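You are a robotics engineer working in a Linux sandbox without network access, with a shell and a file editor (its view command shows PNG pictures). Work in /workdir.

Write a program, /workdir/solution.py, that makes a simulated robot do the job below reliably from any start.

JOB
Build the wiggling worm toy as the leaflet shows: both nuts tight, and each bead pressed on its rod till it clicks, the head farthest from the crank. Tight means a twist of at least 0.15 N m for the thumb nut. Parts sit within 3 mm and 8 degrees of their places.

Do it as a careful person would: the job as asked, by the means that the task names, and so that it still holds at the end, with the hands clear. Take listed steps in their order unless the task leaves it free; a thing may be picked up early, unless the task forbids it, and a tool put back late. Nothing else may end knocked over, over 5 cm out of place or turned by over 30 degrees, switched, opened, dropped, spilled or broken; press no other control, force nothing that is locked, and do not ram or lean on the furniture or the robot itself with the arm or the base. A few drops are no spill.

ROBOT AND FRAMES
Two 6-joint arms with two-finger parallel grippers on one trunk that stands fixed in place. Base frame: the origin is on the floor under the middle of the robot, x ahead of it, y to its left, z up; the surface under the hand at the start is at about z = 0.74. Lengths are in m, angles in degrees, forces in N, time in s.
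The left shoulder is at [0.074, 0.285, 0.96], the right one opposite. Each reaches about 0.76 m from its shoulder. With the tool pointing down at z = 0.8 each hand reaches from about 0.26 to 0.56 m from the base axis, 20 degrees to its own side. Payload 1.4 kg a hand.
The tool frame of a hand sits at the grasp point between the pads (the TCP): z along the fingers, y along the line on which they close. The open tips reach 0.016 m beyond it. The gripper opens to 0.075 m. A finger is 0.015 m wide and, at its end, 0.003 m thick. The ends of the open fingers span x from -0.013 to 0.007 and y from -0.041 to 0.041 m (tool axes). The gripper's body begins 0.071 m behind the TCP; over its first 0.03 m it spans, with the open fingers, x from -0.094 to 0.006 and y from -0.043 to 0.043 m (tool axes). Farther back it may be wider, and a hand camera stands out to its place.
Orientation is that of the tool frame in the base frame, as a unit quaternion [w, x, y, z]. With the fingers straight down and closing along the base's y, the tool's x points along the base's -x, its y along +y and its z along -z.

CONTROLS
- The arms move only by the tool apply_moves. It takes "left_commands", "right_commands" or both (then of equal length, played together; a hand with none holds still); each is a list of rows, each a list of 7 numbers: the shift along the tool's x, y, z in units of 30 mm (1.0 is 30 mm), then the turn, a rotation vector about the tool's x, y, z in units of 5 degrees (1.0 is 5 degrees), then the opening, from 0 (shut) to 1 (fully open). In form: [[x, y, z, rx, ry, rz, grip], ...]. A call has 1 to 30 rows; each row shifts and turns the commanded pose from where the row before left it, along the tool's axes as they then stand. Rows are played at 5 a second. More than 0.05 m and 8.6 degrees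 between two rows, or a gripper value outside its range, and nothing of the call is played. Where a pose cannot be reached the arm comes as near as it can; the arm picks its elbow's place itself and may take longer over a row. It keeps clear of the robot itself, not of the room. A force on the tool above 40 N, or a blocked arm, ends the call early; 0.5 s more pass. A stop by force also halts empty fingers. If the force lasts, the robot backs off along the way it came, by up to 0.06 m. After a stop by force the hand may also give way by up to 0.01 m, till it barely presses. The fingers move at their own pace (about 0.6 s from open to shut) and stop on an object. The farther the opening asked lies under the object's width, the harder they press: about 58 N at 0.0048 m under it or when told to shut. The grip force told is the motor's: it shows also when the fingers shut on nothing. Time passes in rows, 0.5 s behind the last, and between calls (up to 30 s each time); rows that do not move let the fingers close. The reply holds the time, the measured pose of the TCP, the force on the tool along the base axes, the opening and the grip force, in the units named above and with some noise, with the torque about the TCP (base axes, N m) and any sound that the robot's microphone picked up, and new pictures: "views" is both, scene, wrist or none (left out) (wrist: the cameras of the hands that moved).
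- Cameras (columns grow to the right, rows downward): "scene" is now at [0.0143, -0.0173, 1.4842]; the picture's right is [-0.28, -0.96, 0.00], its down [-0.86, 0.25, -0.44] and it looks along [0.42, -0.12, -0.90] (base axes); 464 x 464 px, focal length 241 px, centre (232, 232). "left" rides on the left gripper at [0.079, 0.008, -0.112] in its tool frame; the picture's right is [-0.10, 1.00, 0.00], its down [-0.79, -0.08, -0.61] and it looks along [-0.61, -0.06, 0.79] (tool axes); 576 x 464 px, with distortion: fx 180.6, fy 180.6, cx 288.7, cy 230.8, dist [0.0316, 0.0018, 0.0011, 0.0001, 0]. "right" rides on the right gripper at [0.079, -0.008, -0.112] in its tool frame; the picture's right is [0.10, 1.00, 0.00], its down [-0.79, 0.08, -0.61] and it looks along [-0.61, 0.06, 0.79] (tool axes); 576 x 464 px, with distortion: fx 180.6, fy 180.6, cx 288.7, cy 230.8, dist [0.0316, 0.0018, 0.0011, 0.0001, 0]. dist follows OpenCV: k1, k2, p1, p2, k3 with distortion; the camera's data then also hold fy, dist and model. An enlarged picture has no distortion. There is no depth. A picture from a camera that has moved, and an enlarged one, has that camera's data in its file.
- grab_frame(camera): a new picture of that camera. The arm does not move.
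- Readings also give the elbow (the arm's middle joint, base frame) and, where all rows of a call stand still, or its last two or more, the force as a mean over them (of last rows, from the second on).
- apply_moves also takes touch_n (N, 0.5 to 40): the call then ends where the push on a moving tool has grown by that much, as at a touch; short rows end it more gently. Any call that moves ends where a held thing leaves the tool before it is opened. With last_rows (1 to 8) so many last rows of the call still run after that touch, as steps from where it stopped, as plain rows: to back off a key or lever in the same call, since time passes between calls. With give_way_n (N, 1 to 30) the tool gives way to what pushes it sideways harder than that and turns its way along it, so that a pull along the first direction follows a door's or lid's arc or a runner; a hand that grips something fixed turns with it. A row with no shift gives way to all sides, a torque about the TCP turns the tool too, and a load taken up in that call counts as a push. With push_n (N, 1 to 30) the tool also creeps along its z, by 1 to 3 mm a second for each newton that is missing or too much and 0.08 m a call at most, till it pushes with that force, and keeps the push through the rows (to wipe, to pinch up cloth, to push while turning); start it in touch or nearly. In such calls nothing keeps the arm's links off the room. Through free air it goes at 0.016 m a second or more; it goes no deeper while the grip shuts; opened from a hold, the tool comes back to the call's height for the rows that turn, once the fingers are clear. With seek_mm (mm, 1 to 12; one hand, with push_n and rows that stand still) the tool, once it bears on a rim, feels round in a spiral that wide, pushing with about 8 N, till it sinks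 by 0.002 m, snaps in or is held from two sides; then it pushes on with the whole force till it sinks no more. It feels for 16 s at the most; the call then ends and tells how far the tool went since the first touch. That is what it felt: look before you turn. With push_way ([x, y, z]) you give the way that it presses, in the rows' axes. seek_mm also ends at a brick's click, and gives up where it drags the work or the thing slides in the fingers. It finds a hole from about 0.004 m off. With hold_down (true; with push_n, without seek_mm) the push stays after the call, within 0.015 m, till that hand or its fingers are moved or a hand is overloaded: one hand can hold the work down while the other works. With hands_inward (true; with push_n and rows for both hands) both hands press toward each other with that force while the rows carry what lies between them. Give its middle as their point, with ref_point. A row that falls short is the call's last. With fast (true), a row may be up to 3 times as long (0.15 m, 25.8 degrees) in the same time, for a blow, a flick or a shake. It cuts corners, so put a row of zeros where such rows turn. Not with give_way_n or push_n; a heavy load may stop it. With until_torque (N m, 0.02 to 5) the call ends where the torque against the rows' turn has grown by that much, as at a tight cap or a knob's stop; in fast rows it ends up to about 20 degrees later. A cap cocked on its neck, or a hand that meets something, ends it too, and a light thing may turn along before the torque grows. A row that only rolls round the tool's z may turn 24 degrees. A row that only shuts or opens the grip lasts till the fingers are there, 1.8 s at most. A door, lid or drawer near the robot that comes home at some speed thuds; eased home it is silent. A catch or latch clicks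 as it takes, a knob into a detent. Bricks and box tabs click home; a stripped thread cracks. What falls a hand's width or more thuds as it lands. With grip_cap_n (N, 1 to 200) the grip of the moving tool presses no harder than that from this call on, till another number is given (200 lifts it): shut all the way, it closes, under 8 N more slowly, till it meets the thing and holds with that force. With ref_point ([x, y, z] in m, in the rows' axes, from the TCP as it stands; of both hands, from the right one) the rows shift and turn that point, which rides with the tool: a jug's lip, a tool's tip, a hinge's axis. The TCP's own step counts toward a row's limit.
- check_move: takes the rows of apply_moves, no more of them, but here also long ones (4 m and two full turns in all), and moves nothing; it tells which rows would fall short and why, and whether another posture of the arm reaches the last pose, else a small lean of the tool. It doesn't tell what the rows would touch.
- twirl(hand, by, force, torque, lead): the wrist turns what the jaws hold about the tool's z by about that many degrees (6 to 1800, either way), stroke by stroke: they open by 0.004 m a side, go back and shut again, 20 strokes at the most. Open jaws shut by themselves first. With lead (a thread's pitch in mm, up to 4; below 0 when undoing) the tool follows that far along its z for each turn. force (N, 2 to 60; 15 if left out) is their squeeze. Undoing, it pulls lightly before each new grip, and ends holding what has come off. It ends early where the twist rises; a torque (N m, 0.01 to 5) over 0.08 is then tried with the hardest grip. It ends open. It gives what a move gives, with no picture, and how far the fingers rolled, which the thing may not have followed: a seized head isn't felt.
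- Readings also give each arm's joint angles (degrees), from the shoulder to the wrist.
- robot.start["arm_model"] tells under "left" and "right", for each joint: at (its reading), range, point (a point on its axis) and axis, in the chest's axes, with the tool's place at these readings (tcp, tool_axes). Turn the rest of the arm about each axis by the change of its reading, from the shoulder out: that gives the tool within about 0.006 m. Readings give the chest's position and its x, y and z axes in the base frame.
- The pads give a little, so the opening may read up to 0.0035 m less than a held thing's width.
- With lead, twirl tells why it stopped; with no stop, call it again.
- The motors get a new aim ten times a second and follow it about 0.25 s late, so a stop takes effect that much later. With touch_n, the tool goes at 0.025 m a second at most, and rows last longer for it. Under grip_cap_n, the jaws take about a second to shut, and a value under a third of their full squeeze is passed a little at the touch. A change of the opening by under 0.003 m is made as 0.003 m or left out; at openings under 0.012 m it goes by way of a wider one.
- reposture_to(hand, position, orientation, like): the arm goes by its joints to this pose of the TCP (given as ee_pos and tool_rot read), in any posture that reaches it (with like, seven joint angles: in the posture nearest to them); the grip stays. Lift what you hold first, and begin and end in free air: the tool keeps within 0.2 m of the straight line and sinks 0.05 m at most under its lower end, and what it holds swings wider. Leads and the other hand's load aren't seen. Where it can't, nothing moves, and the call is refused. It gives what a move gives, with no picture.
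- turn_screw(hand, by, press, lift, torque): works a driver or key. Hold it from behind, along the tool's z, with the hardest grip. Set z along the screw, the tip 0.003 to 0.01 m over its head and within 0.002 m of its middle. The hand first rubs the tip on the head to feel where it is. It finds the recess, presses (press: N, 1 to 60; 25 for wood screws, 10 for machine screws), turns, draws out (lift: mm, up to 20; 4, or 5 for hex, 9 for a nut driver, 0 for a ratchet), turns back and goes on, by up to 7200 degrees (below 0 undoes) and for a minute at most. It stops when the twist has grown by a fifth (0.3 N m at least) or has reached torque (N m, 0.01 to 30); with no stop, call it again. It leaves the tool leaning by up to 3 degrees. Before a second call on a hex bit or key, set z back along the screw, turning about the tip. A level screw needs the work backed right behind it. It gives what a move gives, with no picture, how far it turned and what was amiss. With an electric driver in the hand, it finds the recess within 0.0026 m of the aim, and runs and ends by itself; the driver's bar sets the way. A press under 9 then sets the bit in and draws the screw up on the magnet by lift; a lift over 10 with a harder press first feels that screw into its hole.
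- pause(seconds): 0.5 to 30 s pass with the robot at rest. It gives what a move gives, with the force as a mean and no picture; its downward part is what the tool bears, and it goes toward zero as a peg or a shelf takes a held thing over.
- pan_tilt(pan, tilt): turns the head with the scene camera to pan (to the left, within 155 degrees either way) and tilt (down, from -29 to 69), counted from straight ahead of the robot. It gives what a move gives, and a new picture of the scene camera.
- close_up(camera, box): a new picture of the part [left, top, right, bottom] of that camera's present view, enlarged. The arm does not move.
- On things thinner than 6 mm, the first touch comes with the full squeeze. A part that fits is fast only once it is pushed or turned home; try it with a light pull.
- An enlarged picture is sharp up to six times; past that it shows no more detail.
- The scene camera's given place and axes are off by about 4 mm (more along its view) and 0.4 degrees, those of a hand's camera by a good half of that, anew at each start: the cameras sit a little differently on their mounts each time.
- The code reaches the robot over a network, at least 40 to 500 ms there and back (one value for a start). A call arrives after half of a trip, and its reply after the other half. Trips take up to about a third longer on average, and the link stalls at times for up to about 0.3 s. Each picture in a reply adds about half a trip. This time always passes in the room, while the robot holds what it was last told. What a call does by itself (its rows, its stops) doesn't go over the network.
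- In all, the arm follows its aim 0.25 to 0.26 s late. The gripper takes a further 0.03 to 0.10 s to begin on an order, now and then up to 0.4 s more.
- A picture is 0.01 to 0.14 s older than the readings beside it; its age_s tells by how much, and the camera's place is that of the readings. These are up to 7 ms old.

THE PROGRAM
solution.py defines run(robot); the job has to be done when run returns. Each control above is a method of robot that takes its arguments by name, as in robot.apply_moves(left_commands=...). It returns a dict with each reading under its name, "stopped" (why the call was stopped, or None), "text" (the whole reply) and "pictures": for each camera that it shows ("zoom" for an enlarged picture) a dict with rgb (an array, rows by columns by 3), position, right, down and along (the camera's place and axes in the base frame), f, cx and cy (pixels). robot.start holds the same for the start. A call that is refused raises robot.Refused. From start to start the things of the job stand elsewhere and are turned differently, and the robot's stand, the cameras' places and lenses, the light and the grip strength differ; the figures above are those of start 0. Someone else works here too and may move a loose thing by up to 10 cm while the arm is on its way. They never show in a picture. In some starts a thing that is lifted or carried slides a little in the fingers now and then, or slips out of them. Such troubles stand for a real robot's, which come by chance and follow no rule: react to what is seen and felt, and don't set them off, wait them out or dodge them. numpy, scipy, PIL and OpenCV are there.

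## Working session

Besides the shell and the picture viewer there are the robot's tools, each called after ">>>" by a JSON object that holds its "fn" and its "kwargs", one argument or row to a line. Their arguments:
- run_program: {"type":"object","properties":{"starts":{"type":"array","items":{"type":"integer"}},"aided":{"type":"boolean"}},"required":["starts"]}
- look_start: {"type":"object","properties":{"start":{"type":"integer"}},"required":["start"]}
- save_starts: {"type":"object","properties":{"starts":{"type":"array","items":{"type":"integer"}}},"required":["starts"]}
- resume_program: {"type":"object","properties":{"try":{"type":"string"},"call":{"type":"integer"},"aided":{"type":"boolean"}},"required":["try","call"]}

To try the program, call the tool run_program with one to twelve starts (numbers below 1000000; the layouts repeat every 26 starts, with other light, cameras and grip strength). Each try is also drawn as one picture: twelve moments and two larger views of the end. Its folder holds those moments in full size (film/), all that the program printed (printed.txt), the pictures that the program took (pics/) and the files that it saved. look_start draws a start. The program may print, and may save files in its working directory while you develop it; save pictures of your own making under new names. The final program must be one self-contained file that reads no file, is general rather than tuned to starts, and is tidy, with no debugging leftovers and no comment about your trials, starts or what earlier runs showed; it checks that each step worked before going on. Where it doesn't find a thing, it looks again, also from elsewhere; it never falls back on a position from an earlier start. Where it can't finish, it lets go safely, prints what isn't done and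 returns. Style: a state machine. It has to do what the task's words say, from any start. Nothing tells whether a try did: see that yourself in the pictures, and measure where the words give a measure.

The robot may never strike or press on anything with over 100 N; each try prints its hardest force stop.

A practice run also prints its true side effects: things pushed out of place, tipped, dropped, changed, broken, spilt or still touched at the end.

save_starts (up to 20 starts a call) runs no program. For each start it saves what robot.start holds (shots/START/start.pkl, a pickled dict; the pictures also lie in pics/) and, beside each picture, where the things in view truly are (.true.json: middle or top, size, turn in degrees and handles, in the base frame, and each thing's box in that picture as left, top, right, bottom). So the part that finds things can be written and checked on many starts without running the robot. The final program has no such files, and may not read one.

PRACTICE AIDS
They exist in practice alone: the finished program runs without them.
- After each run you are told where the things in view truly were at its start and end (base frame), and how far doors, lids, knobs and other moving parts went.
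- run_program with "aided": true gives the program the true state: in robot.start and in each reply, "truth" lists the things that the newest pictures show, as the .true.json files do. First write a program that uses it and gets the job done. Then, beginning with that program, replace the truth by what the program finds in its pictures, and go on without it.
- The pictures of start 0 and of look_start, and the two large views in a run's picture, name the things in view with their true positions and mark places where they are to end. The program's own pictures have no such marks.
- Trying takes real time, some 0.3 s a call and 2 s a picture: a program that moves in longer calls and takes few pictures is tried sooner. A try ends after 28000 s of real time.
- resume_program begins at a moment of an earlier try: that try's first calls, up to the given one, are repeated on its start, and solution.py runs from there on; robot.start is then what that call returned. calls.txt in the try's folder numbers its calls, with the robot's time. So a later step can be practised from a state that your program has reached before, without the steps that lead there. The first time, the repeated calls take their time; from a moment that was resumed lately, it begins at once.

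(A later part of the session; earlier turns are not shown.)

```bash
cd /workdir && sed -n 520,720p src/job.py
```

```text
                if most > 0.31 or dragged:
                    arm.push([arm.tool] * 4, 0)
                    self.let_go()
                    if self.sits(self.part) and most > 0.26 and self.slack() < 0.0015:
                        return self.step_done()
                    raise Hindered("the nut isn't tight yet")
            arm.push([arm.tool] * 4, 0)
            arm.grip(THICKNESS["nut"] + 0.011)
            self.sits(self.part)
            stroke.sweep(self.nut_grip(), yaw, stroke.high)
        raise Hindered("the nut doesn't get tight")

    def bear_on(self, bead, forces, enough):
        """Bears down on a bead with one force after the other till a test says that it is enough.
        Tells whether the bead is at its place afterwards."""
        arm, tool = best_pose(self.arms, self.room(bead), *presses(bead.pose.p), STRADDLE, 0.02)
        if arm is None:
            raise Hindered("no hand can press the bead")
        self.use(arm)
        log("   press", arm.side, arm.angles(tool).round(), "pitch", np.degrees(np.arcsin(-tool.R[2, :2])))  # DEV
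        arm.sounds, before = "", bead.pose.p
        arm.travel(self.room(), tool.shifted(0.015 * EZ), STRADDLE)
        self.sits(bead)
        tool = tool.shifted(bead.pose.p - before)
        arm.settle(tool.shifted(0.003 * EZ), 0.001, [CRADLE], 3)
        arm.move(tool.shifted(-0.001 * EZ), 0.015, free=False)
        lead = 0 * EZ
        for force in forces:
            arm.push([tool.shifted((arm.tool.p - tool.p) * EZ + lead)] * 2, force, CRADLE, 1)
            off = arm.tool @ CRADLE - tool @ CRADLE
            lead = np.clip(lead - 0.5 * off, -0.003, 0.003) * (1, 1, 0)
            if enough() or norm(off[:2]) > 0.009 or off[2] < -0.018:
                break
        log("   pressed", force, tool.R.T @ off * 1e3, arm.force, arm.width * 1e3, arm.sounds)  # DEV
        arm.push([tool.shifted((arm.tool.p - tool.p) * EZ)] * 4, 0, CRADLE, 1)
        arm.move(tool.shifted(0.02 * EZ), 0.04)
        self.bench.track_cams(self.watch_toy())
        return self.sits(bead)

    def press(self):
        """Presses a bead on its rod, harder and harder, till it clicks."""
        if not self.bear_on(self.part, (4, *range(8, 35, 2)), lambda: self.arm.heard_snap) and not self.arm.heard_snap:
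            self.bench.parts.remove(self.part)
            raise Hindered("the bead isn't on its rod")
        if not self.arm.heard_snap:
            if self.try_again(("press", self.part.place), 2):
                raise Hindered("the bead doesn't click")
            self.flaws.append(f"no click was heard from the bead on rod {self.part.place + 1}")
        return self.step_done()

    # ---- ending
    def inspect(self):
        """With the hands clear, sees whether all parts sit, the camshaft stands as it did and the head looks ahead."""
        bench = self.bench
        self.park(*self.arms)
        views = [self.head.zoom(bench.toy @ mm(0, y, 90), 0.24) for y in (-70, 70)]
        bench.track_toy(views)
        bench.track_cams(views)
        doubtful = [step for step in STEPS if not (bench.confirm(views, bench.fitted(*step)) and bench.is_home(bench.fitted(*step)))]
        beads = [bench.fitted(*step) for step in sorted(set(STEPS) - set(doubtful), key=lambda step: step[1]) if step[0] in BEADS]
        sways = [norm(bench.sway(views, bead)) for bead in beads]
        face = pose_by_eyes(views[1], bench.fitted("head", 0).pose.p)
        self.gaze = heading(bench.toy.inv() @ face) if face else 180
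        log("   inspect", doubtful, "phase", bench.phase, "face", self.gaze, "sway", vec(*sways) * 1e3, "toy", (bench.site.inv() @ bench.toy).p * 1e3, heading(bench.site.inv() @ bench.toy))  # DEV
        dbg("inspect", views, toy=bench.toy, pts=[p.pose.p for p in bench.parts])  # DEV
        if abs(bench.phase) > 12 and self.try_again("align", 8):
            return State.ALIGN
        if abs(self.gaze) > 4.5 and self.try_again("face", 3):
            return State.FACE
        if max(sways, default=0) > 0.9 * SWAY and self.try_again("straighten", 6):
            self.leaning = [bead for bead, sway in zip(beads, sways) if sway > 0.78 * SWAY]
            return State.STRAIGHTEN
        self.flaws += [f"rod {bead.place + 1} leans" for bead, sway in zip(beads, sways) if sway > SWAY]
        if abs(self.gaze) > 8:
            self.flaws.append("the head isn't seen to look ahead")
        for kind, place in doubtful:
            if not (self.view_place(kind, place) and self.sits(bench.fitted(kind, place))):
                self.flaws.append(f"the {NAMES[kind].format(place + 1)} isn't seen at its place")
        self.park(*self.arms)
        print("Not sure to be done: " + "; ".join(self.flaws) if self.flaws else "The toy is built.")
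        return State.DONE

    def align(self):
        """Turns the camshaft back, where pressing has turned it, by bearing on a bead whose cam stands aside."""
        bench, side = self.bench, np.sign(self.bench.phase)
        sixths = max(int((abs(bench.phase) - 12) // 60), 0)

        def enough():
            bench.track_cams([self.arm.look(), self.toy_view()])
            return wrap(side * bench.phase - 60 * sixths) < 7

        self.bear_on(next(part for part in bench.parts if part.kind in BEADS and part.place == 3 + side * (1 - sixths)),
                     (4, *range(8, 30)), enough)
        return State.INSPECT

    def face(self):
        """Turns the head with its rod, stroke by stroke, till the eyes look ahead."""
        bench, head, width = self.bench, self.bench.fitted("head", 0), 2 * BEAD_R + 0.008
        self.reach_round(head, head.pose.p, width, 60)
        arm, stroke, span = self.arm, self.stroke, self.stroke.high - self.stroke.low
        for k in range(24):
            views = self.watch_toy() + [arm.zoom(head.pose.p, ZOOM["head"])]
            bench.confirm(views, head)
            face, expected = pose_by_eyes(views[2], head.pose.p), self.gaze
            self.gaze = heading(bench.toy.inv() @ face) if face else expected
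            log("   face", bool(face), self.gaze)  # DEV
            if abs(self.gaze) < 2.5:
                break
            sprung_back = np.clip(wrap(self.gaze - expected), -6, 6) if k else 0
            start, end = (stroke.low + stroke.high + np.clip(self.gaze + sprung_back, -span, span) * vec(1, -1)) / 2
            self.gaze += end - start
            arm.move(backed(stroke.pose(head.pose.p, start), LIFT))
            arm.settle(stroke.pose(head.pose.p, start), 0.0012, tries=3)
            arm.grip(0, 15)
            stroke.sweep(head.pose.p, start, end, free=False)
            arm.grip(width)
            arm.move(backed(stroke.pose(head.pose.p, end), LIFT))
        return State.INSPECT

    def straighten(self):
        """Swings a leaning rod upright by its bead, against the side of its hole to which its cam tips it."""
        bench, bead, width = self.bench, self.leaning.pop(0), 2 * BEAD_R + 0.01
        aside = -0.0005 * np.sign(cam_middles(bench.phase)[bead.place, 0]) * bench.toy.R[:, 0]

        def swung(tool, middle):
            hole = bench.toy @ vec(0, ROD_Y[bead.place], BAR_TOP - BAR_HALF[2]) + aside
            return tool.turned(swing(middle - hole, EZ), hole).shifted(aside)

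        tools, costs = bead_grips(bead.pose.p)
        costs += np.minimum(*(arm.strain(swung(tools, bead.pose.p)) for arm in self.arms))
        arm, tool = best_pose(self.arms, self.room(bead), tools, costs, width, LIFT)
        if arm is None:
            raise Hindered("no hand can grip the bead")
        self.use(arm)
        log("   straighten", bead.place, arm.side, arm.angles(tool).round())  # DEV
        arm.travel(self.room(), backed(tool, LIFT), width)
        bench.sway(self.watch_toy()[1:] + [arm.zoom(bead.pose.p, ZOOM[bead.kind])], bead)
        tool = tool.shifted(bead.pose.p - tool @ PAD)
        arm.move(tool, 0.04)
        arm.look()
        if arm.settle(tool, 0.0006) < 0.002:
            arm.grip(0, 10)
            held, lead = (arm.tool.inv() @ bead.pose.p) * (1, 0, 1), 0.001 * EZ
            upright = swung(arm.tool, arm.tool @ held)
            arm.move(upright.shifted(lead), 0.006, free=False)
            arm.look()
            for _ in range(2):
                miss = (upright @ held - arm.tool @ held) * (1, 1, 0)
                log("   led", miss * 1e3, np.degrees(rotvec(arm.tool.R @ upright.R.T)), arm.width * 1e3)  # DEV
                if norm(miss) > 0.0007:
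                    lead = lead + 0.6 * miss
                    arm.move(upright.shifted(lead), free=False)
            arm.grip(width)
        arm.move(backed(arm.tool, LIFT))
        return State.STRAIGHTEN if self.leaning else State.INSPECT

    def recover(self):
        """After a slip or a hindrance: frees the hand and takes up the work again."""
        arm = self.arm
        if not self.bench or not all(hand.is_calibrated for hand in self.arms):
            return State.SURVEY if self.try_again("survey", 2) else State.GIVE_UP
        if self.plan and self.part:
            self.part.bad_grips.append(self.plan.tool.R)
        if arm.has_lost_load:
            log("   slipped at", self.bench.toy.inv() @ arm.load.p * 1e3)  # DEV
            arm.held.pose = arm.load
            self.bench.parts.remove(arm.held)
            arm.held = None
            dbg("slipped", [arm.look(), self.toy_view()], toy=self.bench.toy, pose=self.part.pose)  # DEV
        if arm.held and self.plan.is_home and self.try_again(("go on", self.part), 3 if arm.held.kind == "card" else 1):
            return State.INSERT
        if arm.held:
            spot = arm.held.kind in ROUND_KINDS and nearest_rest(arm, self.bench, self.plan.goal.R)
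            self.plan = self.plan._replace(goal=spot or self.plan.tool @ self.plan.in_hand, is_home=False)
            return State.SET_DOWN if self.try_again("set down", 4) else State.GIVE_UP
        if not self.try_again("troubles", MOST_TROUBLES):
            return State.GIVE_UP
        if arm.opening == 0:
            self.let_go()
        self.park(*self.arms)
        self.bench.track_toy([self.toy_view()])
        return State.CHOOSE

    def give_up(self):
        """Tells what isn't done, lowers a held part on to what is under it and draws the hands back."""
        print("Not done:", ", ".join(NAMES[kind].format(place + 1) for kind, place in self.todo) or "the last check")
        arm = self.arm
        if arm.held and not arm.has_lost_load:
            way = stacked(arm.tool.shifted(-drop * EZ) for drop in np.arange(0, 0.4, 0.002))
            arm.move(way[np.argmax(arm.gaps(self.room(), way) < 0.001)], 0.04, free=False)
            self.let_go()
        arm.held = None
        self.park(*self.arms)
        return State.DONE


def run(robot):
    if dev_run(robot):  # DEV
        return  # DEV
    Job(robot).run()
```

```bash
cd /workdir && cat src/plan.py
```

```text
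# ---------------------------------------------------------------- choosing a grip
Grips = collections.namedtuple("Grips", "tools in_hand width costs")
Plan = collections.namedtuple("Plan", "arm tool in_hand width goal is_home cost")
ROUND = [turn(EZ, a) for a in range(0, 360, 15)]
LIFT = 0.032
STRADDLE, CRADLE = 0.02, mm(0.75, 0, 25.8)  # opening of fingertips that press on a bead, and its middle in the tool's axes
STAND_OFF = {"card": 0.012, "bar": 0.012, "nut": 0.012, "rod": 0.012, **{kind: 0.022 for kind in BEADS}}


def holds(part):
    """Where a part may be pinched, in its own axes: thickness, and a list of (point, closing line, cost)."""
    up = part.pose.R[2]
    if part.kind == "card":
        return 0.003, [(vec(0, k * TOOTH, 0.026), s * EX, 0.4 * abs(k)) for k in range(-3, 4) for s in (1, -1)]
    if part.kind == "bar":
        way = EX if abs(up[2]) > abs(up[0]) else EZ
        return 2 * BAR_HALF @ way, [(0.015 * k * EY, s * way, 0.5 * abs(k)) for k in range(-2, 3) for s in (1, -1)]
    if part.kind == "nut":
        return 0.025, [(0 * EZ, R[:, 0], 0.0) for R in ROUND[1::2]]
    if part.kind == "rod" and abs(up[2]) > 0.9:
        return 2 * ROD_R, [(0.025 * np.sign(up[2]) * EZ, R[:, 0], 0.0) for R in ROUND]
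    if part.kind == "rod":
        return 2 * ROD_R, [(z * EZ, s * unit(np.cross(up, EZ)), 0.0) for z in mm(20, -20) for s in (1, -1)]
    ways = [(part.pose.R.T @ R @ turn(EY, lean)[:, 0], abs(lean) / 15) for R in ROUND for lean in (0, 10, -10, 20, -20)]
    return 2 * BEAD_R, [(0 * EZ, way, cost + abs(way[2])) for way, cost in ways if abs(way[2]) < 0.65]


def leaned(part, point, lean):
    """The pose that a part takes between pads that lean, the point at which they then hold it, and the cost.
    Leaned beyond its play the card has to ride up in its holder, and is pinched low and near its end for that."""
    beyond, slant = max(abs(lean) - CARD_PLAY, 0), angle(part.pose.R[:, 0], EZ) - 90 if part.kind == "card" else 0
    pose = Pose().turned(turn(EY, lean - slant), mm(0, 0, 5)).shifted(beyond * mm(-0.55 * np.sign(lean), 0, 0.55))
    cost = (abs(lean) - 0.6 * beyond) / 5 + min(beyond, 5) * (1.2 - 12 * abs(point[1]))
    return part.pose @ pose, point - beyond * mm(0, 0, 0.9), cost


def grips(bench, part):
    """All poses of a hand that take a part; the fingertips stay just off the mat."""
    width, places = holds(part)
    pitches = np.arange(-32, 70, 6)
    pitched = stacked(Pose(turn(EY, -pitch)) @ Pose(None, -PAD) for pitch in pitches)
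    leans = {"card": range(-22, 23, 2), "bar": (0, 6, -6)}.get(part.kind, (0,))
    level, gripped, costs = [], [], []
    for (upright, way, cost), lean in itertools.product(places, leans):
        pose, point, lean_cost = leaned(part, upright, lean)
        y = pose.R @ way
        if abs(y[2]) < 0.6:
            level.append(Pose(hanging(y), pose @ point))
            gripped.append(pose)
            costs.append(cost + lean_cost)
    i, k = np.indices((len(level), len(pitches))).reshape(2, -1)
    tools = stacked(level)[i] @ pitched[k]
    tips = tools @ [(x, s * (width / 2 + 0.005), z) for x, _, z in FINGER_FACE for s in (1, -1)]
    rise = np.max(bench.floor_under(tips, -0.003) - tips[..., 2] + 0.0015, 1, initial=0)
    tools, keep = tools.shifted(np.outer(rise, EZ)), rise < 0.0065
    costs = np.array(costs)[i] + ((pitches[k] - 22) / 35) ** 2
    for R in part.bad_grips:
        costs += 2 * np.exp(-4 * np.sum((tools.R - R) ** 2, (1, 2)))
    return Grips(tools[keep], (tools.inv() @ stacked(gripped)[i])[keep], width, costs[keep])


def easiest(arm, room, tools, costs, width, rise, to_beat=np.inf):
    """Cost and index of the easiest of many poses of a hand, each of which has a cost of its own."""
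    bounds, best = costs + (arm.strain(tools) + arm.strain(backed(tools, rise))) / 2, (to_beat, None)
    order = np.argsort(bounds)
    for first in range(0, len(order), 300):
        some = order[first:first + 300]
        if bounds[some[0]] >= best[0]:
            break
        totals = costs[some] + arm.effort(room, tools[some], width, rise)
        if totals.min() < best[0]:
            best = totals.min(), some[np.argmin(totals)]
    return best


def last_bit(kind, in_hand):
    """How far short of its seat a part is let go. A card that is held low slides the rest of the way down its slots."""
    return np.clip(0.025 - (in_hand.inv() @ PAD)[..., 2], 0, 0.0125) * (kind == "card")


def best_way_home(arm, room, bench, part, place, options, to_beat=np.inf):
    """The easiest pair of a grip and a pose in which a part is right at its place, or None."""
    home, entry = bench.home(part.kind, place)
    spins = ROUND[:1] if part.kind in ("card", "bar") else ROUND
    if part.kind in ("nut", "rod", "bar") and part.pose.R[2, 2] < 0.6:
        spins = spins + [R @ DOWN for R in spins]
    goals = home @ stacked(map(Pose, spins))
    i, k = np.nonzero(np.isfinite(options.costs[:, None] + np.zeros(len(spins))))
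    tools = (goals[k] @ options.in_hand.inv()[i]).shifted(np.outer(last_bit(part.kind, options.in_hand)[i], EZ))
    costs = options.costs[i] + (tools.R[:, 2, 1] / 0.25) ** 2 + 10 * np.maximum(tools.R[:, 2, 2] + 0.45, 0)
    cost, n = easiest(arm, room, tools, costs, options.width + 0.003, entry + STAND_OFF[part.kind], to_beat)
    if n is None:
        return None
    return Plan(arm, options.tools[i[n]], options.in_hand[i[n]], options.width, goals[k[n]], True, cost)


def arm_grips(arm, room, bench, part, options):
    """The grips with what they cost an arm, which has to get to them and to see the part before it takes it."""
    costs = options.costs + arm.effort(room, options.tools, options.width + 0.012, LIFT)
    live = np.isfinite(costs)
    eyes = backed(options.tools[live], LIFT) @ arm.mount.p
    costs[live] += 4 * bench.hidden_share(part.pose @ BULK[part.kind][0], eyes, part)
    return options._replace(costs=costs)


def best_plan(arms, bench, part, place, *gone):
    """The easiest way to take a part and bring it to its place, or None."""
    room, options, best = bench.room(part, *gone), grips(bench, part), None
    for arm in arms:
        to_beat = best.cost if best else np.inf
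        taking = arm_grips(arm, room, bench, part, options)
        best = best_way_home(arm, room, bench, part, place, taking, to_beat) or best
    return best


def pinch(point, yaw, pitch, pad=PAD):
    """Pose of a hand whose pads are at a point."""
    return Pose(tool_axes(yaw, pitch), point) @ Pose(None, -pad)


class Stroke(collections.namedtuple("Stroke", "arm pitch low high")):
    """The yaws between which an arm can turn something about the vertical."""

    def pose(self, point, yaw):
        return pinch(point, yaw, self.pitch)

    def sweep(self, point, start, end, **options):
        yaws = np.linspace(start, end, int(abs(end - start) / 8.1) + 2)[1:]
        return self.arm.follow(self.arm.angles(self.pose(point, yaws)), **options)


def best_stroke(arms, room, point, width, span):
    """How to turn something at a point about the vertical, by a span (degrees) at a time if there is room."""
    yaws, best = np.arange(-270, 271, 10), (np.inf, None)
    for arm, pitch in itertools.product(arms, range(4, 65, 6)):
        efforts = arm.effort(room, pinch(point, yaws, pitch), width, LIFT)
        for n in range(2, int(span / 10) + 3):
            worst = np.lib.stride_tricks.sliding_window_view(efforts, n + 1).max(1)
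            cost, i = worst.min() + ((pitch - 22) / 35) ** 2 + max(span - 10 * n, 0) / 15, np.argmin(worst)
            if cost < best[0]:
                best = cost, Stroke(arm, pitch, yaws[i], yaws[i + n])
    return best[1]


def best_pose(arms, room, tools, costs, width, rise):
    """The arm and the pose, out of many with their costs, that is easiest to get to; or two Nones."""
    best = (np.inf, None, None)
    for arm in arms:
        swings = np.linalg.norm(tools.R - arm.tool.R, axis=(1, 2))
        way = 3 * np.linalg.norm(tools.p - arm.tool.p, axis=1) + 0.4 * swings
        cost, n = easiest(arm, room, tools, costs + way, width, rise, best[0])
        best = best if n is None else (cost, arm, tools[n])
    return best[1:]


def all_round(point, best_pitch, pad=PAD):
    """Poses of a hand from all sides of a point, and costs for their being steeper or flatter than is best."""
    yaws, pitches = combinations(range(0, 360, 15), range(-14, 65, 6))
    return pinch(point, yaws, pitches, pad), ((pitches - best_pitch) / 25) ** 2


def presses(point):
    """Poses of a hand whose fingertips' ends lie level on a bead at a point, like two rails, and their costs."""
    yaws, pitches, leans = combinations(range(0, 360, 15), (-3, 0, 3, 6), range(-32, 33, 4))
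    return Pose(tool_axes(yaws, pitches, leans), point) @ Pose(None, -CRADLE), (pitches / 4) ** 2 + (leans / 18) ** 2


def bead_grips(point):
    """Poses of a hand that pinches a bead at a point from above, and their costs."""
    yaws, pitches, leans = combinations(range(0, 360, 10), range(10, 47, 6), range(-30, 31, 6))
    return Pose(tool_axes(yaws, pitches, leans), point) @ Pose(None, -PAD), ((pitches - 26) / 20) ** 2 + (leans / 18) ** 2


def free_spots(bench, part):
    """Free spots of the mat for a round part's middle."""
    spots = bench.site @ stacked(Pose(None, mm(x, y, 0)) for x in range(-155, 86, 60) for y in range(-290, 161, 50))
    berth = np.vstack([np.c_[ring(0.012 * EZ, EZ, r, 12)[:, :3], [0.01] * 12] for r in (0.012, 0.032)])
    free = bench.room(part).clearance(moved_balls(spots, berth)) > 0.001
    return spots.p[free] + (NUT_HALF if part.kind == "nut" else BEAD_FLAT) * EZ


def nearest_rest(arm, bench, R):
    """The easiest pose in which to lay a held round part on a free spot, tilted as R is; or None."""
    goals = stacked(Pose(spin @ R, point) for point in free_spots(bench, arm.held) for spin in ROUND)
    tool = best_pose([arm], bench.room(arm.held), goals @ arm.in_hand.inv(), 0.0, arm.width + 0.012, LIFT)[1]
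    return tool and tool @ arm.in_hand


def best_rest(arms, bench, part, place):
    """The easiest way to move a round part to a spot from where it is handy for its place, or None.
    A bead that can't be stood up in one go is left on its side, where the hand has room to tip it further."""
    room, options, best = bench.room(part), grips(bench, part), None
    points, tipped = free_spots(bench, part), angle(part.pose.R[:, 2], EZ)
    plans = [best_plan(arms, bench, Part(part.kind, Pose(None, point)), place, part) for point in points]
    points, onward = np.repeat(points, len(ROUND), 0), np.repeat([plan.cost if plan else 10 for plan in plans], len(ROUND))
    stable = vec(*(tilt for tilt in BEAD_RESTS if tilt <= max(tipped - 20, 0)))

    def at_spots(pitch):
        R = np.resize(ROUND, (len(points), 3, 3)) @ tool_axes(0, pitch)
        return Pose(R, np.maximum(points, (-9, -9, MAT_Z + 0.011))) @ Pose(None, -PAD)

    for arm in arms:
        taking, costs, width = arm_grips(arm, room, bench, part, options).costs, onward, options.width + 0.012
        if tipped > 100:
            costs = np.minimum(sum(arm.effort(room, at_spots(pitch), width, LIFT) for pitch in (-26, 44)), 10)
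        for pitch in range(-32, 57, 4):
            cost, n = easiest(arm, room, at_spots(pitch), costs, width, LIFT)
            if n is None:
                continue
            R = at_spots(pitch).R[n] @ options.in_hand.R
            tilts = np.degrees(np.arccos(np.clip(R[:, 2, 2:], -1, 1)))
            totals = cost + taking + np.min(((tilts - stable) / 7) ** 2 + stable / 8, 1)
            i = np.argmin(totals)
            if totals[i] < (best.cost if best else np.inf):
                goal = Pose(R[i], points[n] + 0.001 * (tilts[i] > 5) * EZ)
                best = Plan(arm, options.tools[i], options.in_hand[i], options.width, goal, False, totals[i])
    return best
```

```bash
cd /workdir && cat src/arm.py
```

```text
# ---------------------------------------------------------------- an arm
JAWS = 0.075
PAD = mm(0, 0, 9.5)  # middle of the fingertips' pads in the tool's axes
# A finger's edges and the balls that fill it, with y counted from its pad; then the balls of the rest of the hand.
FINGER_BACK = np.array([(6.5, 2.73, 15), (6.5, 7.39, -11), (6.5, 16.23, -32)]) / 1000
FINGER_FACE = np.array([(6.5, 0, 16), (-5, 0.07, 16), (-13, -0.18, 6.6), (-30, 0.87, -11.5)]) / 1000
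FINGER_BALLS = np.array([(4.7, 1.3, 14.2, 1.9), (-3.5, 1.3, 14.2, 1.9), (4, 1.8, 7, 2.6), (-3, 1.8, 7, 2.6),
                         (-10, 1.8, 6, 2.6), (3, 2.7, -2, 3.5), (-7, 2.7, -2, 3.5), (-18, 2.7, -3, 3.5),
                         (2, 3.5, -12, 5), (-11, 3.5, -12, 5), (-26, 3.5, -13, 5), (0, 6, -25, 8), (-18, 6, -25, 8),
                         (-38, 5, -24, 8), (-3, 9, -43, 12), (-26, 9, -43, 12), (-52, 6, -37, 12), (-76, 4, -45, 13),
                         (-8, 6, -63, 15), (-42, 6, -63, 15), (-76, 4, -63, 15)]) / 1000
HAND_BALLS = np.array([(x, y, -90, 27) for x in (-16, -44, -72) for y in (-21, 21)]
                      + [(x, y, -82, 12) for x in (-3, -85) for y in (-34, 34)]
                      + [(-44, 0, -125, 38), (-44, 0, -166, 42), (25, 0, -125, 16), (55, 0, -125, 16),
                         (86, -8, -121, 24), (86, 8, -121, 24)]) / 1000


def finger_outline(width):
    rows = [edge(a, b, n) for line, counts in ((FINGER_BACK, (12, 12)), (FINGER_FACE, (5, 6, 12)))
            for a, b, n in zip(line, line[1:], counts)] + [edge(mm(6.5, 0.5, 16), mm(6.5, 2.1, 16), 4)]
    rows = np.vstack(rows) + np.r_[width / 2 * EY, 0, 0, 0]
    return np.vstack([rows, rows * (1, -1, 1, 1, -1, 1)])


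def hand_balls(width):
    finger = FINGER_BALLS + (0, width / 2, 0, 0)
    return np.vstack([finger, finger * (1, -1, 1, 1), HAND_BALLS])


def hanging(y):
    """Axes of a hand that closes along y and points down as steeply as it then can."""
    z = unit(y[2] * y - EZ)
    return np.c_[np.cross(y, z), y, z]


def backed(tool, height):
    """A hand's pose drawn upward along the faces of its pads."""
    way = EZ - tool.R[..., 2:, 1] * tool.R[..., 1]
    return tool.shifted(height * way / (np.linalg.norm(way, axis=-1, keepdims=True) + 1e-9))


def eased(n):
    return 0.5 - 0.5 * np.cos(np.pi * np.arange(1, n + 1) / n)


class Slipped(Exception):
    """The held part has left the fingers."""


class Hindered(Exception):
    """A step can't go on as planned."""


class Arm:
    """An arm, moved by where its hand truly is. The motors' readings are off by joint offsets, by sag under
    the arm's weight and by play; a Kalman filter learns these from what the hand's camera sees of the mat."""
    LAG = vec(0.15, 0.27, 0.19, 0.16, 0.18, 0.2)  # degrees by which friction makes each joint trail its aim
    PLAY = vec(0.12, 0.1, 0.1, 0.15, 0.15, 0.2)
    PRIOR = np.r_[PLAY, [3.0] * 6, 0.2, 0.2, 1.0, 1.0, 0.008, 0.008, 0.002]
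    STIFFNESS = vec(80, 80, 80, 10, 10, 10)
    MASSES = vec(1.47, 0.98, 0.47, 0.4, 0.6)

    def __init__(self, robot, side):
        self.robot, self.side = robot, side
        self.chain, self.camera = Chain(side), Camera(robot, side)
        self.errors, self.doubt = np.zeros(len(self.PRIOR)), np.diag(self.PRIOR ** 2)
        self.read(robot.start)
        self.aim, self.lag, self.strive, self.opening = self.chain.pose(self.q), np.zeros(6), np.zeros(6), JAWS
        self.told_mount = self.mount = self.aim.inv() @ self.camera.first.told
        self.mat, self.fixes, self.fixed_at, self.fingers_seen = None, 0, self.q, 0.0
        self.held, self.in_hand, self.sounds = None, None, ""
        self.rest = Pose(tool_axes(-15 * self.chain.sign, 26), (0.30, -0.37 * self.chain.sign, 1.07))

    # ---- where the hand is
    def read(self, reply):
        w, x, y, z = reply[self.side + "_tool_rot"]
        self.q = self.chain.solve(Pose(Rotation.from_quat([x, y, z, w]).as_matrix(), reply[self.side + "_ee_pos"]))[0]
        self.force = vec(*reply.get(self.side + "_mean force", reply[self.side + "_wrist_force"]))
        self.moment = vec(*reply[self.side + "_moment"])
        self.width = reply[self.side + "_gripper_width"]
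        self.reply = reply

    def error_terms(self, q):
        """How the filter's angle errors add to the joint angles in a posture."""
        points, axes, tool = self.chain.joints(q)
        middles = np.concatenate([(points[..., 1:5, :] + points[..., 2:, :]) / 2, tool @ [mm(-44, 0, -90)]], -2)
        moment = self.MASSES @ ((middles[..., None, :, :] - points[..., None, :]) * np.triu(np.ones((6, 6)))[:, 1:, None])
        torque = 9.81 * (axes[..., 1] * moment[..., 0] - axes[..., 0] * moment[..., 1])
        each = np.broadcast_to(np.eye(6), torque.shape + (6,))
        return np.concatenate([each, each, (each * torque[..., None])[..., 1:5]], -1)

    def true_pose(self, q):
        return self.chain.pose(q + self.error_terms(q) @ self.errors[:-3]).shifted(self.errors[-3:])

    def angles(self, T):
        """The readings at which the hand truly has a pose."""
        q = true = self.chain.solve(T.shifted(-self.errors[-3:]))[0]
        for _ in range(2):
            q = true - self.error_terms(q) @ self.errors[:-3]
        return q

    def shift_base(self, shift):
        self.errors[6] += self.chain.sign * heading(shift)
        self.errors[-3:] = shift @ (self.chain.base + self.errors[-3:]) - self.chain.base

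    @property
    def tool(self):
        return self.true_pose(self.q)

    @property
    def load(self):
        """Pose of the held part."""
        return self.tool @ self.in_hand

    @property
    def is_calibrated(self):
        return self.fixes >= 3 and self.fingers_seen > 0.45

    @property
    def has_lost_load(self):
        return bool(self.held) and self.width < 0.45 * THICKNESS[self.held.kind]

    @property
    def heard_snap(self):
        return "snap" in self.sounds or "click" in self.sounds

    def picture(self, way, focal):
        view = self.camera.view(way, focal)
        self.q = self.chain.solve(view.told @ self.told_mount.inv())[0]
        view.pose = self.mount
        finger = np.vstack([FINGER_BACK, FINGER_FACE, mm(6.5, 0, -60), mm(6.5, 22, -60), mm(-70, 0, -40)])
        for piece in ((0, 1, 3, 4, 5), (1, 2, 5, 6, 7, 8, 9)):
            for s in (1, -1):
                view.block((finger[list(piece)] + self.width / 2 * EY) * (1, s, 1))
        view.pose = self.tool @ self.mount
        return view

    def zoom(self, point, size):
        """An enlarged picture that shows about size (m) round a point."""
        way = (self.tool @ self.mount).inv() @ point
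        return self.picture(way, self.camera.first.h * max(way[2], 0.05) / size)

    def sensitivity(self):
        """How the camera's pose (shift, turn) changes with the filter's errors."""
        terms = self.error_terms(self.q)
        points, axes, tool = self.chain.joints(self.q + terms @ self.errors[:-3])
        return np.c_[np.radians(np.vstack([np.cross(axes, tool @ self.mount.p - points).T, axes.T])) @ terms, np.eye(6, 3)]

    def learn(self, pose, info):
        """Corrects the errors by a measured pose of the camera."""
        noise, before = 1.5 * np.linalg.inv(info) + np.diag([0.00008 ** 2] * 3 + [0.0003 ** 2] * 3), self.errors
        for _ in range(3):
            H, guess = self.sensitivity(), self.tool @ self.mount
            gain = self.doubt @ H.T @ np.linalg.inv(H @ self.doubt @ H.T + noise)
            self.errors = before + gain @ (np.r_[pose.p - guess.p, rotvec(pose.R @ guess.R.T)] + H @ (self.errors - before))
        self.doubt, self.fixes = self.doubt - gain @ H @ self.doubt, self.fixes + 1

    def forget_play(self):
        """What is known of the joints' play fades as the arm moves."""
        fade = np.r_[[0.7 * np.exp(-norm(self.q - self.fixed_at) / 20)] * 6, np.ones(len(self.PRIOR) - 6)]
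        self.errors, self.fixed_at = self.errors * fade, self.q
        self.doubt = self.doubt * np.outer(fade, fade) + np.diag((1 - fade ** 2) * self.PRIOR ** 2)

    def look(self):
        """A wide picture, with which the hand's pose is corrected if it shows enough of the mat."""
        view = self.picture(vec(0, -0.52, 1), 320)
        self.forget_play()
        H = self.sensitivity()[:3]
        spread = min(0.007 + np.sqrt(np.trace(H @ self.doubt @ H.T)), 0.02)
        found = fit_grid([view], self.mat, view.pose, spread, 8.0 if self.fixes < 3 else 3.0)
        view.located = found is not None and view.pose.gap(found[0])[0] < 2.2 * spread
        before = self.tool  # DEV
        if view.located:
            self.learn(*found)
            log("   look", self.side, (self.tool.p - before.p) * 1e3, np.degrees(rotvec(self.tool.R @ before.R.T)), vec(*fit_grid.last))  # DEV
        else:  # DEV
            log("   look", self.side, "no grid", found and view.pose.gap(found[0]), vec(*fit_grid.last))  # DEV
        view.pose = self.tool @ self.mount
        return view

    def find_fingers(self):
        """Corrects the camera's place on the hand by where it sees the fingertips."""
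        views = []
        for width in (0.022, 0.06):
            self.grip(width)
            views.append(self.picture(vec(0, 0.07, 1), 650))
            views[-1].pose, views[-1].width = self.told_mount, self.width

        def shape(x, view):
            rows = finger_outline(view.width) + np.r_[x, 0, 0, 0]
            return rows, np.ones(len(rows), bool)

        def dark(view):
            on = [(0.0065, s * (view.width / 2 + 0.006), z) for s in (-1, 1) for z in mm(-20, -25, -30)]
            return (view.val < 1.35 * np.median(view.sample(view.project(on), view.val)) + 0.03) & (view.sat < 0.33)

        fit = max((Fit(views, shape, y * EY, [0.01] * 3, mm(4, 3, 2, 1, 0.5, 0.3), dark) for y in mm(-4, 0, 4)),
                  key=lambda f: f.share)
        log("fingers", self.side, fit.x * 1e3, fit.share)  # DEV
        if fit.share > max(self.fingers_seen, 0.45):
            self.mount, self.fingers_seen = self.told_mount.shifted(-fit.x), fit.share

    # ---- what the arm can do
    def strain(self, T):
        """How awkward poses are for the arm: 0 at best, infinite where they are out of reach."""
        q, spare = self.chain.solve(T.shifted(-self.errors[-3:]))
        q = q - self.errors[6:12]
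        margin = np.minimum(q - self.chain.LOW, self.chain.HIGH - q).min(-1)
        cost = 4 / np.maximum(margin, 2) + ((q[..., 4] - 90) / 70) ** 2 + (q[..., 5] / 130) ** 2
        aloft = np.min((T @ HAND_BALLS[:, :3])[..., 2] - HAND_BALLS[:, 3], -1) > MAT_Z + 0.006
        return np.where((spare > 0.002) & (margin > 2) & aloft, cost + 0.003 / np.maximum(spare, 0.002), np.inf)

    def clearance(self, room, T, width, load=np.empty((0, 4))):
        """Least gaps between the room and the arm at poses, with balls that it carries (tool axes).
        The robot keeps well off its own trunk, by where it reads the hand to be."""
        q, hand = self.angles(T), hand_balls(width)
        arm = np.concatenate([moved_balls(T, np.vstack([hand, load])), self.chain.forearm(self.chain.solve(T)[0])], 1)
        off_trunk = Room().clearance(moved_balls(self.chain.pose(q), hand), 0.03)
        return np.minimum(room.clearance(arm), np.maximum(off_trunk - 0.01, 0.35 * off_trunk))

    def effort(self, room, T, width, rise):
        """How awkward and how cramped it is to come down to poses from a rise above them."""
        cost, gap = (self.strain(T) + self.strain(backed(T, rise))) / 2, np.full(len(T.p), 0.02)
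        for h in (0, 0.003, rise / 2, rise):
            live = np.isfinite(cost) & (gap > 0.002)
            if live.any():
                gap[live] = np.minimum(gap[live], self.clearance(room, backed(T[live], h), width) + 0.002 * (h == 0))
        return np.where(gap > 0.002, cost + 0.003 / np.maximum(gap, 0.002) - 0.15, np.inf)

    def bulk(self):
        """Balls that fill the arm as it stands."""
        points = self.chain.joints(self.q)[0]
        links = np.vstack([np.linspace(a, b, 8) for a, b in zip(points[1:4], points[2:5])])
        return np.vstack([moved_balls(self.tool, hand_balls(self.width)), np.c_[links, np.full(len(links), 0.045)],
                          self.chain.forearm(self.q)])

    def gaps(self, room, T):
        """Least gaps to the room at poses, with the fingers as they are and with what they hold."""
        load = moved_balls(self.in_hand, self.held.balls()) if self.held else np.empty((0, 4))
        return self.clearance(room, T, self.width, load)

    # ---- moving
    def send(self, aims, **options):
        """Plays one row for each aim. Tells whether all were played."""
        for first in range(0, len(aims), 30):
            rows = []
            for aim in aims[first:first + 30]:
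                step, self.aim = self.aim.inv() @ aim, aim
                rows.append([*map(float, step.p / 0.03), *map(float, np.degrees(rotvec(step.R)) / 5),
                             float(np.clip(self.opening / JAWS, 0, 1))])
            self.read(self.robot.apply_moves(**{self.side + "_commands": rows}, **options))
            self.sounds += str(self.reply.get("heard", ""))
            stopped = self.reply["stopped"] or "out of reach" in self.reply["text"]
            if stopped:
                self.aim, self.lag, self.strive = self.chain.pose(self.q), np.zeros(6), np.zeros(6)
            if self.has_lost_load:
                raise Slipped("the part has slipped from the fingers")
            if stopped:
                return False
        return True

    def follow(self, postures, free=True, wait=1, strive=np.zeros(6), **options):
        """Goes through joint angles, each aimed at so that friction brings the joints to rest on them, and
        by strive beyond. In free air, where the arm comes to rest also tells where the motors' aim is."""
        aims, last, before = [], self.q, self.strive
        for k, q in enumerate(postures):
            self.lag, last = np.clip(self.lag + 1.5 * (q - last), -self.LAG, self.LAG), q
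            self.strive = before + (strive - before) * min((k + 1) / min(len(postures), 4), 1)
            start, aim = aims[-1] if aims else self.aim, self.chain.pose(q + self.lag + self.strive)
            n = int(max(vec(*start.gap(aim)) / (0.048, 8.3))) + 1
            aims += [start.towards(aim, (i + 1) / n) for i in range(n)]
        played = self.send(aims + aims[-1:] * wait, **options)
        if played and free:
            seen = self.chain.pose(self.q + self.lag)
            self.aim = self.aim.towards(seen, min(0.45 + self.aim.gap(seen)[0] / 0.008, 1))
        return played

    def move(self, T, speed=0.06, **options):
        """Goes straight to a pose."""
        start = self.tool
        n = int(max(vec(*start.gap(T)) / (0.2 * speed, 4))) + 1
        return self.follow(self.angles(stacked(start.towards(T, (k + 1) / n) for k in range(n))), **options)

    def settle(self, T, within=0.0009, points=(PAD,), tries=4):
        """Corrects the hand's pose till some points (tool axes) are close to where they belong.
        Tells how far off they stay."""
        before = np.inf
        for k in range(tries + 1):
            miss = np.linalg.norm((self.tool @ points - T @ points) * (1, 1, 0.5), axis=1).max()
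            if miss < within or miss > max(0.003, 0.7 * before) or k == tries:
                return miss
            before = miss
            self.move(T)

    def push(self, poses, force, point=PAD, wait=2, **options):
        """Goes through poses, aiming beyond them by as much as the soft joints need to bear down with a
        force at a point (tool axes)."""
        postures = [self.angles(T) for T in poses]
        torque = self.chain.jacobian(postures[-1]).T @ np.r_[-force * EZ, np.cross(poses[-1].R @ point, -force * EZ)]
        return self.follow(postures, False, wait, np.degrees(torque / self.STIFFNESS), **options)

    def raised(self, q, height, part=1.0):
        """A posture with the hand lifted part of the way to a height, and drawn in as far as that needs."""
        low = self.true_pose(q)
        high, inward = low.shifted(part * max(height - low.p[2], 0) * EZ), unit((self.chain.base - low.p) * (1, 1, 0))
        near = stacked(high.shifted(d * inward) for d in np.arange(0, 0.2, 0.005))
        reached = np.isfinite(self.strain(near))
        return self.angles(near[np.argmax(reached)] if reached.any() else low)

    def ways_to(self, T):
        """Chains of postures that lead to a pose, each with the margin that it should keep: first straight or
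        raised ones, then those in which the joints take turns."""
        first, last, lower = self.q, self.angles(T), min(self.tool.p[2], T.p[2])
        parts, slants = (0.33, 0.67, 1), ((0, 0), (0.25, 0), (0, 0.25), (0.25, 0.25))
        for margin, height, (up, down) in itertools.product((0.009, 0.003), lower + np.arange(0, 0.3, 0.025), slants):
            yield margin, ([first] + [self.raised(first + up * t * (last - first), height, t) for t in parts]
                           + [self.raised(last + down * t * (first - last), height, t) for t in parts[::-1]] + [last])
        for k, draw in enumerate(np.random.default_rng(0).uniform(0, 1, (300, 9))):
            middle = self.raised(first + draw[:6] * (last - first) + 30 * draw[6] * vec(0, 1, -1, 0, 0, 0), lower + 0.3 * draw[7])
            above = [self.raised(q, self.true_pose(q).p[2] + 0.06 * draw[8]) for q in (first, last)]
            yield 0.009 - 2e-5 * k, [first, above[0], middle, above[1], last]

    def route(self, room, T):
        """Joint angles along a clear way to a pose, or None."""
        ends = stacked([self.tool, T])
        at_ends = self.gaps(room, ends) - 0.0015
        for margin, stops in self.ways_to(T):
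            dense = np.vstack([np.linspace(a, b, 2 + int(norm(b - a) / 10)) for a, b in zip(stops, stops[1:])])
            poses = list(self.chain.pose(dense))
            rows = np.cumsum([0] + [max(vec(*a.gap(b)) / (0.024, 5.2)) + 1e-6 for a, b in zip(poses, poses[1:])])

            def along(parts):
                return np.array([np.interp(parts * rows[-1], rows, column) for column in dense.T]).T

            way = self.true_pose(along(np.linspace(0, 1, int(5 * rows[-1]) + 3)))
            far = np.linalg.norm(way.p[:, None] - ends.p, axis=2)
            need = np.min(at_ends + 0.1 * far + np.clip(-at_ends, 0, 0.5 * far), 1, initial=margin)
            if np.all(self.gaps(room, way) > need):
                return along(eased(int(rows[-1]) + 3))
        return None

    def rise_clear(self, room):
        """Draws the hand straight up out of anything that it or its load is close to."""
        rises = stacked(backed(self.tool, height) for height in np.arange(0, 0.08, 0.004))
        gaps = np.where(np.isfinite(self.strain(rises)), self.gaps(room, rises), -1)
        k = np.argmax(gaps > 0.002)
        if k and gaps[:k].min() > gaps[0] - 0.01:
            log("   RISE", k * 4, gaps[0] * 1e3)  # DEV
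            self.move(backed(rises[k], 0.004), 0.04)

    def travel(self, room, T, opening=None):
        """Goes to a pose by a clear way. The fingers close to a given opening before that, or open to it after."""
        self.rise_clear(room)
        if opening and opening < self.opening:
            self.grip(opening)
        way = self.route(room, T)
        if way is None:  # DEV
            log("   NO ROUTE", self.side, self.tool.p, T.p, self.gaps(room, stacked([self.tool, T])) * 1e3)  # DEV
        if way is None or not self.follow(way, wait=2) or self.tool.gap(T)[0] > 0.015:
            raise Hindered(f"the {self.side} arm can't get where it has to")
        if opening and opening > self.opening:
            self.grip(opening)

    def grip(self, width, force=200):
        self.opening = width
        self.send([self.aim] * 2, grip_cap_n=force)


class Head:
    """The scene camera. Its pose is corrected by the mat's grid."""

    def __init__(self, robot, arms):
        self.robot, self.arms, self.camera, self.pose = robot, arms, Camera(robot, "scene"), None

    def turn(self, pan, tilt):
        self.pose = View(self.robot.pan_tilt(pan=float(pan), tilt=float(tilt))["pictures"]["scene"]).told

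    def zoom(self, point, size):
        way = self.pose.inv() @ point
        return self.place(self.camera.view(way, self.camera.first.h * way[2] / size))

    def locate(self, views, mat):
        """Fits the camera to the mat's grid, sharing the mismatch between the two. Gives the mat's pose, or None."""
        found = fit_grid(views, mat, self.pose, 0.01, 0.5)
        if found is None:
            return None
        shift, along = self.pose.p - found[0].p, found[0].R[:, 2]
        shift = (shift - 0.8 * along * shift[2] / along[2]) * (1, 1, 0)
        self.pose = found[0].shifted(shift)
        for view in views:
            self.place(view)
        return mat.shifted(shift)

    def follow_mat(self, view):
        """All places are reckoned from the mat: where a view shows that it has slid, the robot counts as moved."""
        mat = self.arms[0].mat
        found = fit_grid([view], mat, self.pose, 0.008, 1.0)
        if found is None:
            return
        (pose, info), ways = found, np.c_[np.eye(6, 2), np.r_[np.cross(EZ, self.pose.p - mat.p), EZ]]
        seen = np.r_[pose.p - self.pose.p, rotvec(pose.R @ self.pose.R.T)]
        x, y, yaw = np.linalg.solve(ways.T @ info @ ways, ways.T @ info @ seen)
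        if 0.0007 < np.hypot(x, y) + 0.15 * abs(yaw) < 0.025:
            log("   MAT", x * 1e3, y * 1e3, np.degrees(yaw), vec(*fit_grid.last))  # DEV
            shift = Pose().turned(rot(yaw * EZ), mat.p).shifted(vec(x, y, 0))
            view.pose = self.pose = shift @ self.pose
            for arm in self.arms:
                arm.shift_base(shift)

    def place(self, view):
        """Gives a view the camera's pose and marks what the arms hide in it."""
        view.pose = self.pose
        view.blocked[:] = 0
        balls = np.vstack([arm.bulk() for arm in self.arms])
        balls = balls[(self.pose.inv() @ balls[:, :3])[:, 2] > 0.1]
        for (u, v), r in zip(view.project(balls[:, :3]), view.scale(balls[:, :3]) * (balls[:, 3] + 0.003)):
            cv2.circle(view.blocked, (int(u), int(v)), int(r), 1.0, -1)
        return view
```

```bash
cd /workdir && cat tools/l1 tools/lg; cat src/dev.py; cat tools/drift.py; cat tools/s1.py
```

```text
#!/bin/bash
# l1 run from to [exclude] : compact one-line log
/workdir/tools/lg $1 "${4:- look | miss | toy | hover|stroke left|placed|seen|in hand|twist|find}" ${5:-200} | awk -v a=$2 -v b=$3 '{n=substr($1,2)+0} n>=a&&n<=b' | sed 's/ sw .*//; s/^\[\([0-9]*\) [0-9]*\]/\1/; s/ hand out of reach, approached as far as the arm can//' | awk '{printf "%s; ", $0} END {print ""}'
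#!/bin/bash
# lg run [grep -v pattern]
grep -vE "${2:- look }" /workdir/runs/$1/log.txt | sed 's/  */ /g; s/\[ /[/g; s/ \]/]/g' | cut -c1-${3:-220}


import os, pickle, sys, time
np.set_printoptions(precision=2, suppress=True, linewidth=200, legacy="1.25")
_LOG = {"f": None, "n": 0, "calls": 0, "t": 0.0, "truth": None}


def log(*a):
    a = [round(float(x), 3) if isinstance(x, (float, np.floating)) else x for x in a]
    print(f"[{_LOG['calls']} {_LOG['t']:.0f}]", *a, file=_LOG["f"] or sys.stdout, flush=True)


class Spy:
    def __init__(self, robot):
        self._r = robot
        _LOG["f"] = open("log.txt", "w")
        _LOG["truth"] = robot.start.get("truth")
        os.makedirs("dbg", exist_ok=True)

    def __getattr__(self, name):
        f = getattr(self._r, name)
        if name in ("start", "Refused"):
            return f

        def call(**kw):
            r = f(**kw)
            _LOG["calls"] += 1
            _LOG["t"] = r.get("t", _LOG["t"])
            if r.get("truth"):
                _LOG["truth"] = r["truth"]
                for t in r["truth"]:
                    if t["name"] == "thumb nut" and 0.84 < t["centre"][2] < 0.856:
                        nuts = _LOG.setdefault("nuts", [])
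                        n = next((n for n in nuts if norm(n[0] - t["centre"]) < 0.05), None)
                        if n is None:
                            nuts.append([np.array(t["centre"]), t["yaw"], 0.0])
                        else:
                            n[1], n[2] = t["yaw"], n[2] + wrap(n[1] - t["yaw"])
            known = ("t:", "stops so far", "left_", "right_", "chest", "head pan", "left joints", "right joints")
            extra = [l for l in r["text"].splitlines() if not l.startswith(known)]
            if extra and name not in ("close_up", "pan_tilt", "grab_frame"):
                log("   TEXT", " | ".join(extra)[:400])
            return r
        return call


def dbg(tag, views, fit=None, pts=None, **extra):
    """Saves views (with poses) for offline work."""
    views = views if isinstance(views, (list, tuple)) else [views]
    if _LOG["f"] is None:
        return
    out = []
    for v in views:
        marks = None
        if fit is not None and getattr(fit, "count", 0):
            k = 0
            for w, rows, found in fit.marks:
                if w is v:
                    marks = (found, fit.good[k:k + len(rows)])
                k += len(rows)
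        out.append(dict(jpg=cv2.imencode(".jpg", v.rgb[..., ::-1], [cv2.IMWRITE_JPEG_QUALITY, 96, cv2.IMWRITE_JPEG_SAMPLING_FACTOR, cv2.IMWRITE_JPEG_SAMPLING_FACTOR_444])[1], f=v.f, c=v.c, R=v.pose.R, p=v.pose.p,
                        blocked=np.packbits(v.blocked > 0.5), marks=marks, pts=pts))
    extra = {k: (v.R, v.p) if isinstance(v, Pose) else v for k, v in extra.items()}
    pickle.dump((out, extra), open(f"dbg/{_LOG['calls']:04d}_{tag}.pkl", "wb"))


def truth_near(p):
    T = _LOG["truth"]
    if not T:
        return None
    t = min(T, key=lambda t: norm(np.array(t["centre"]) - p))
    return t["name"], (np.array(t["centre"]) - p) * 1e3, {k: v for k, v in t.items() if k in ("yaw", "tilt", "turn")}


def truth_now(arm, p):
    if not _LOG["truth"]:
        return None
    return truth_near(p)[2], next((n[2] for n in _LOG.get("nuts", []) if norm(n[0] - p) < 0.05), None)


def true_sway(bench, i):
    T = _LOG["truth"] or []
    bar = next((t for t in T if t["name"] == "guide bar"), None)
    if not bar:
        return ""
    off = np.array(bar["centre"]) - bench.home("bar", 0)[0].p
    axis = bench.home("rod", i)[0].p + off
    near = [t for t in T if norm((np.array(t["centre"]) - axis)[:2]) < 0.012 and t is not bar]
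    return " ".join(f"{t['name'][-4:]} {((np.array(t['centre']) - axis)[:2] * 1e3).round(1)} t{t.get('tilt')}" for t in near)


RESUME, ONLY, STOP_AT = None, None, None


def _module():
    import types
    m = types.ModuleType(__name__)
    m.__dict__.update(globals())
    sys.modules[__name__] = m


def dev_hook(job, state):
    if state is State.CHOOSE:
        _module()

        class P(pickle.Pickler):
            def persistent_id(self, o):
                return "robot" if isinstance(o, Spy) else "refused" if o is job.troubles[2] else "big" if isinstance(o, np.ndarray) and o.size > 1e5 else None
        os.makedirs("ck", exist_ok=True)
        P(open(f"ck/{_LOG['calls']}.pkl", "wb")).dump(job)
        if job.todo and job.todo[0] == STOP_AT:
            state = State.GIVE_UP
    if os.path.exists("/workdir/STOP") or os.path.exists("STOP"):
        raise SystemExit
    log(state.name, job.todo[:1] if state is State.CHOOSE else "")
    return state


def dev_run(robot):
    robot = Spy(robot)
    resume = RESUME and robot.start["t"] > 0
    if resume:
        _module()

        class U(pickle.Unpickler):
            def persistent_load(self, i):
                return robot if i == "robot" else robot.Refused if i == "refused" else None
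        _LOG["calls"] = RESUME[1]
        job = U(open(f"/workdir/runs/{RESUME[0]}/ck/{RESUME[1]}.pkl", "rb")).load()
    else:
        job = Job(robot)
    if ONLY:
        job.todo = [s for s in job.todo if ONLY(*s)]
    job.run(State.CHOOSE if resume else State.SURVEY)
    log("END", job.todo, "cpu", time.process_time())
    return True
"""drift.py runglob : toy drift per step"""
from v import *
for d in sorted(glob.glob('/workdir/runs/'+sys.argv[1])):
    run=os.path.basename(d)
    ns=sorted(int(os.path.basename(f)[:-4]) for f in glob.glob(f'{d}/ck/*.pkl'))
    out=[];last=None
    for n in ns:
        j=ck(run,n); T=j.bench.site.inv()@j.bench.toy
        if last is not None:
            g=last[0].gap(T)
            if g[0]>0.0025 or g[1]>1.5: out.append(f"{last[1][0]}{last[1][1]}@{n}:{g[0]*1e3:.0f}mm/{wrap(heading(T)-heading(last[0])):.1f}")
        last=T,(j.todo or [('end',0)])[0]
    if last: print(run[-7:],f"end {T.p[0]*1e3:.0f},{T.p[1]*1e3:.0f},{heading(T):.1f} |",' '.join(out))
from v import *
lib.log=lambda *a:0
J=ck('037_start130',288); b=J.bench
for a in J.arms: print(a.side,a.errors[6:12],a.errors[12:16],a.errors[-3:]*1e3)
for p in b.loose('nut'):
    print(p.pose.p*1e3, angle(p.pose.R[:,2],EZ))
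    o=grips(b,p); room=b.room(p)
    for a in J.arms:
        s=a.strain(o.tools); s2=a.strain(backed(o.tools,LIFT)); ok=np.isfinite(s+s2)
        print(a.side,len(s),np.isfinite(s).sum(),ok.sum())
        if ok.any():
            T=o.tools[ok]
            G=np.array([a.clearance(room,backed(T,h),o.width+.012)+.002*(h==0) for h in (0,.003,.016,.032)]).T
            G0=np.array([Room().clearance(moved_balls(a.chain.pose(a.angles(backed(T,h))),hand_balls(.037)),.03) for h in (0,.032)]).T
            for i in np.argsort(-G.min(1))[:8]: print(G[i]*1e3,G0[i]*1e3,a.angles(T[i]).round(),round(heading(T[i])),np.degrees(np.arcsin(-T[i].R[2,:2])).round())
print([(p.kind,(p.pose.p*1e3).round()) for p in b.parts if p.kind in BEADS])
```

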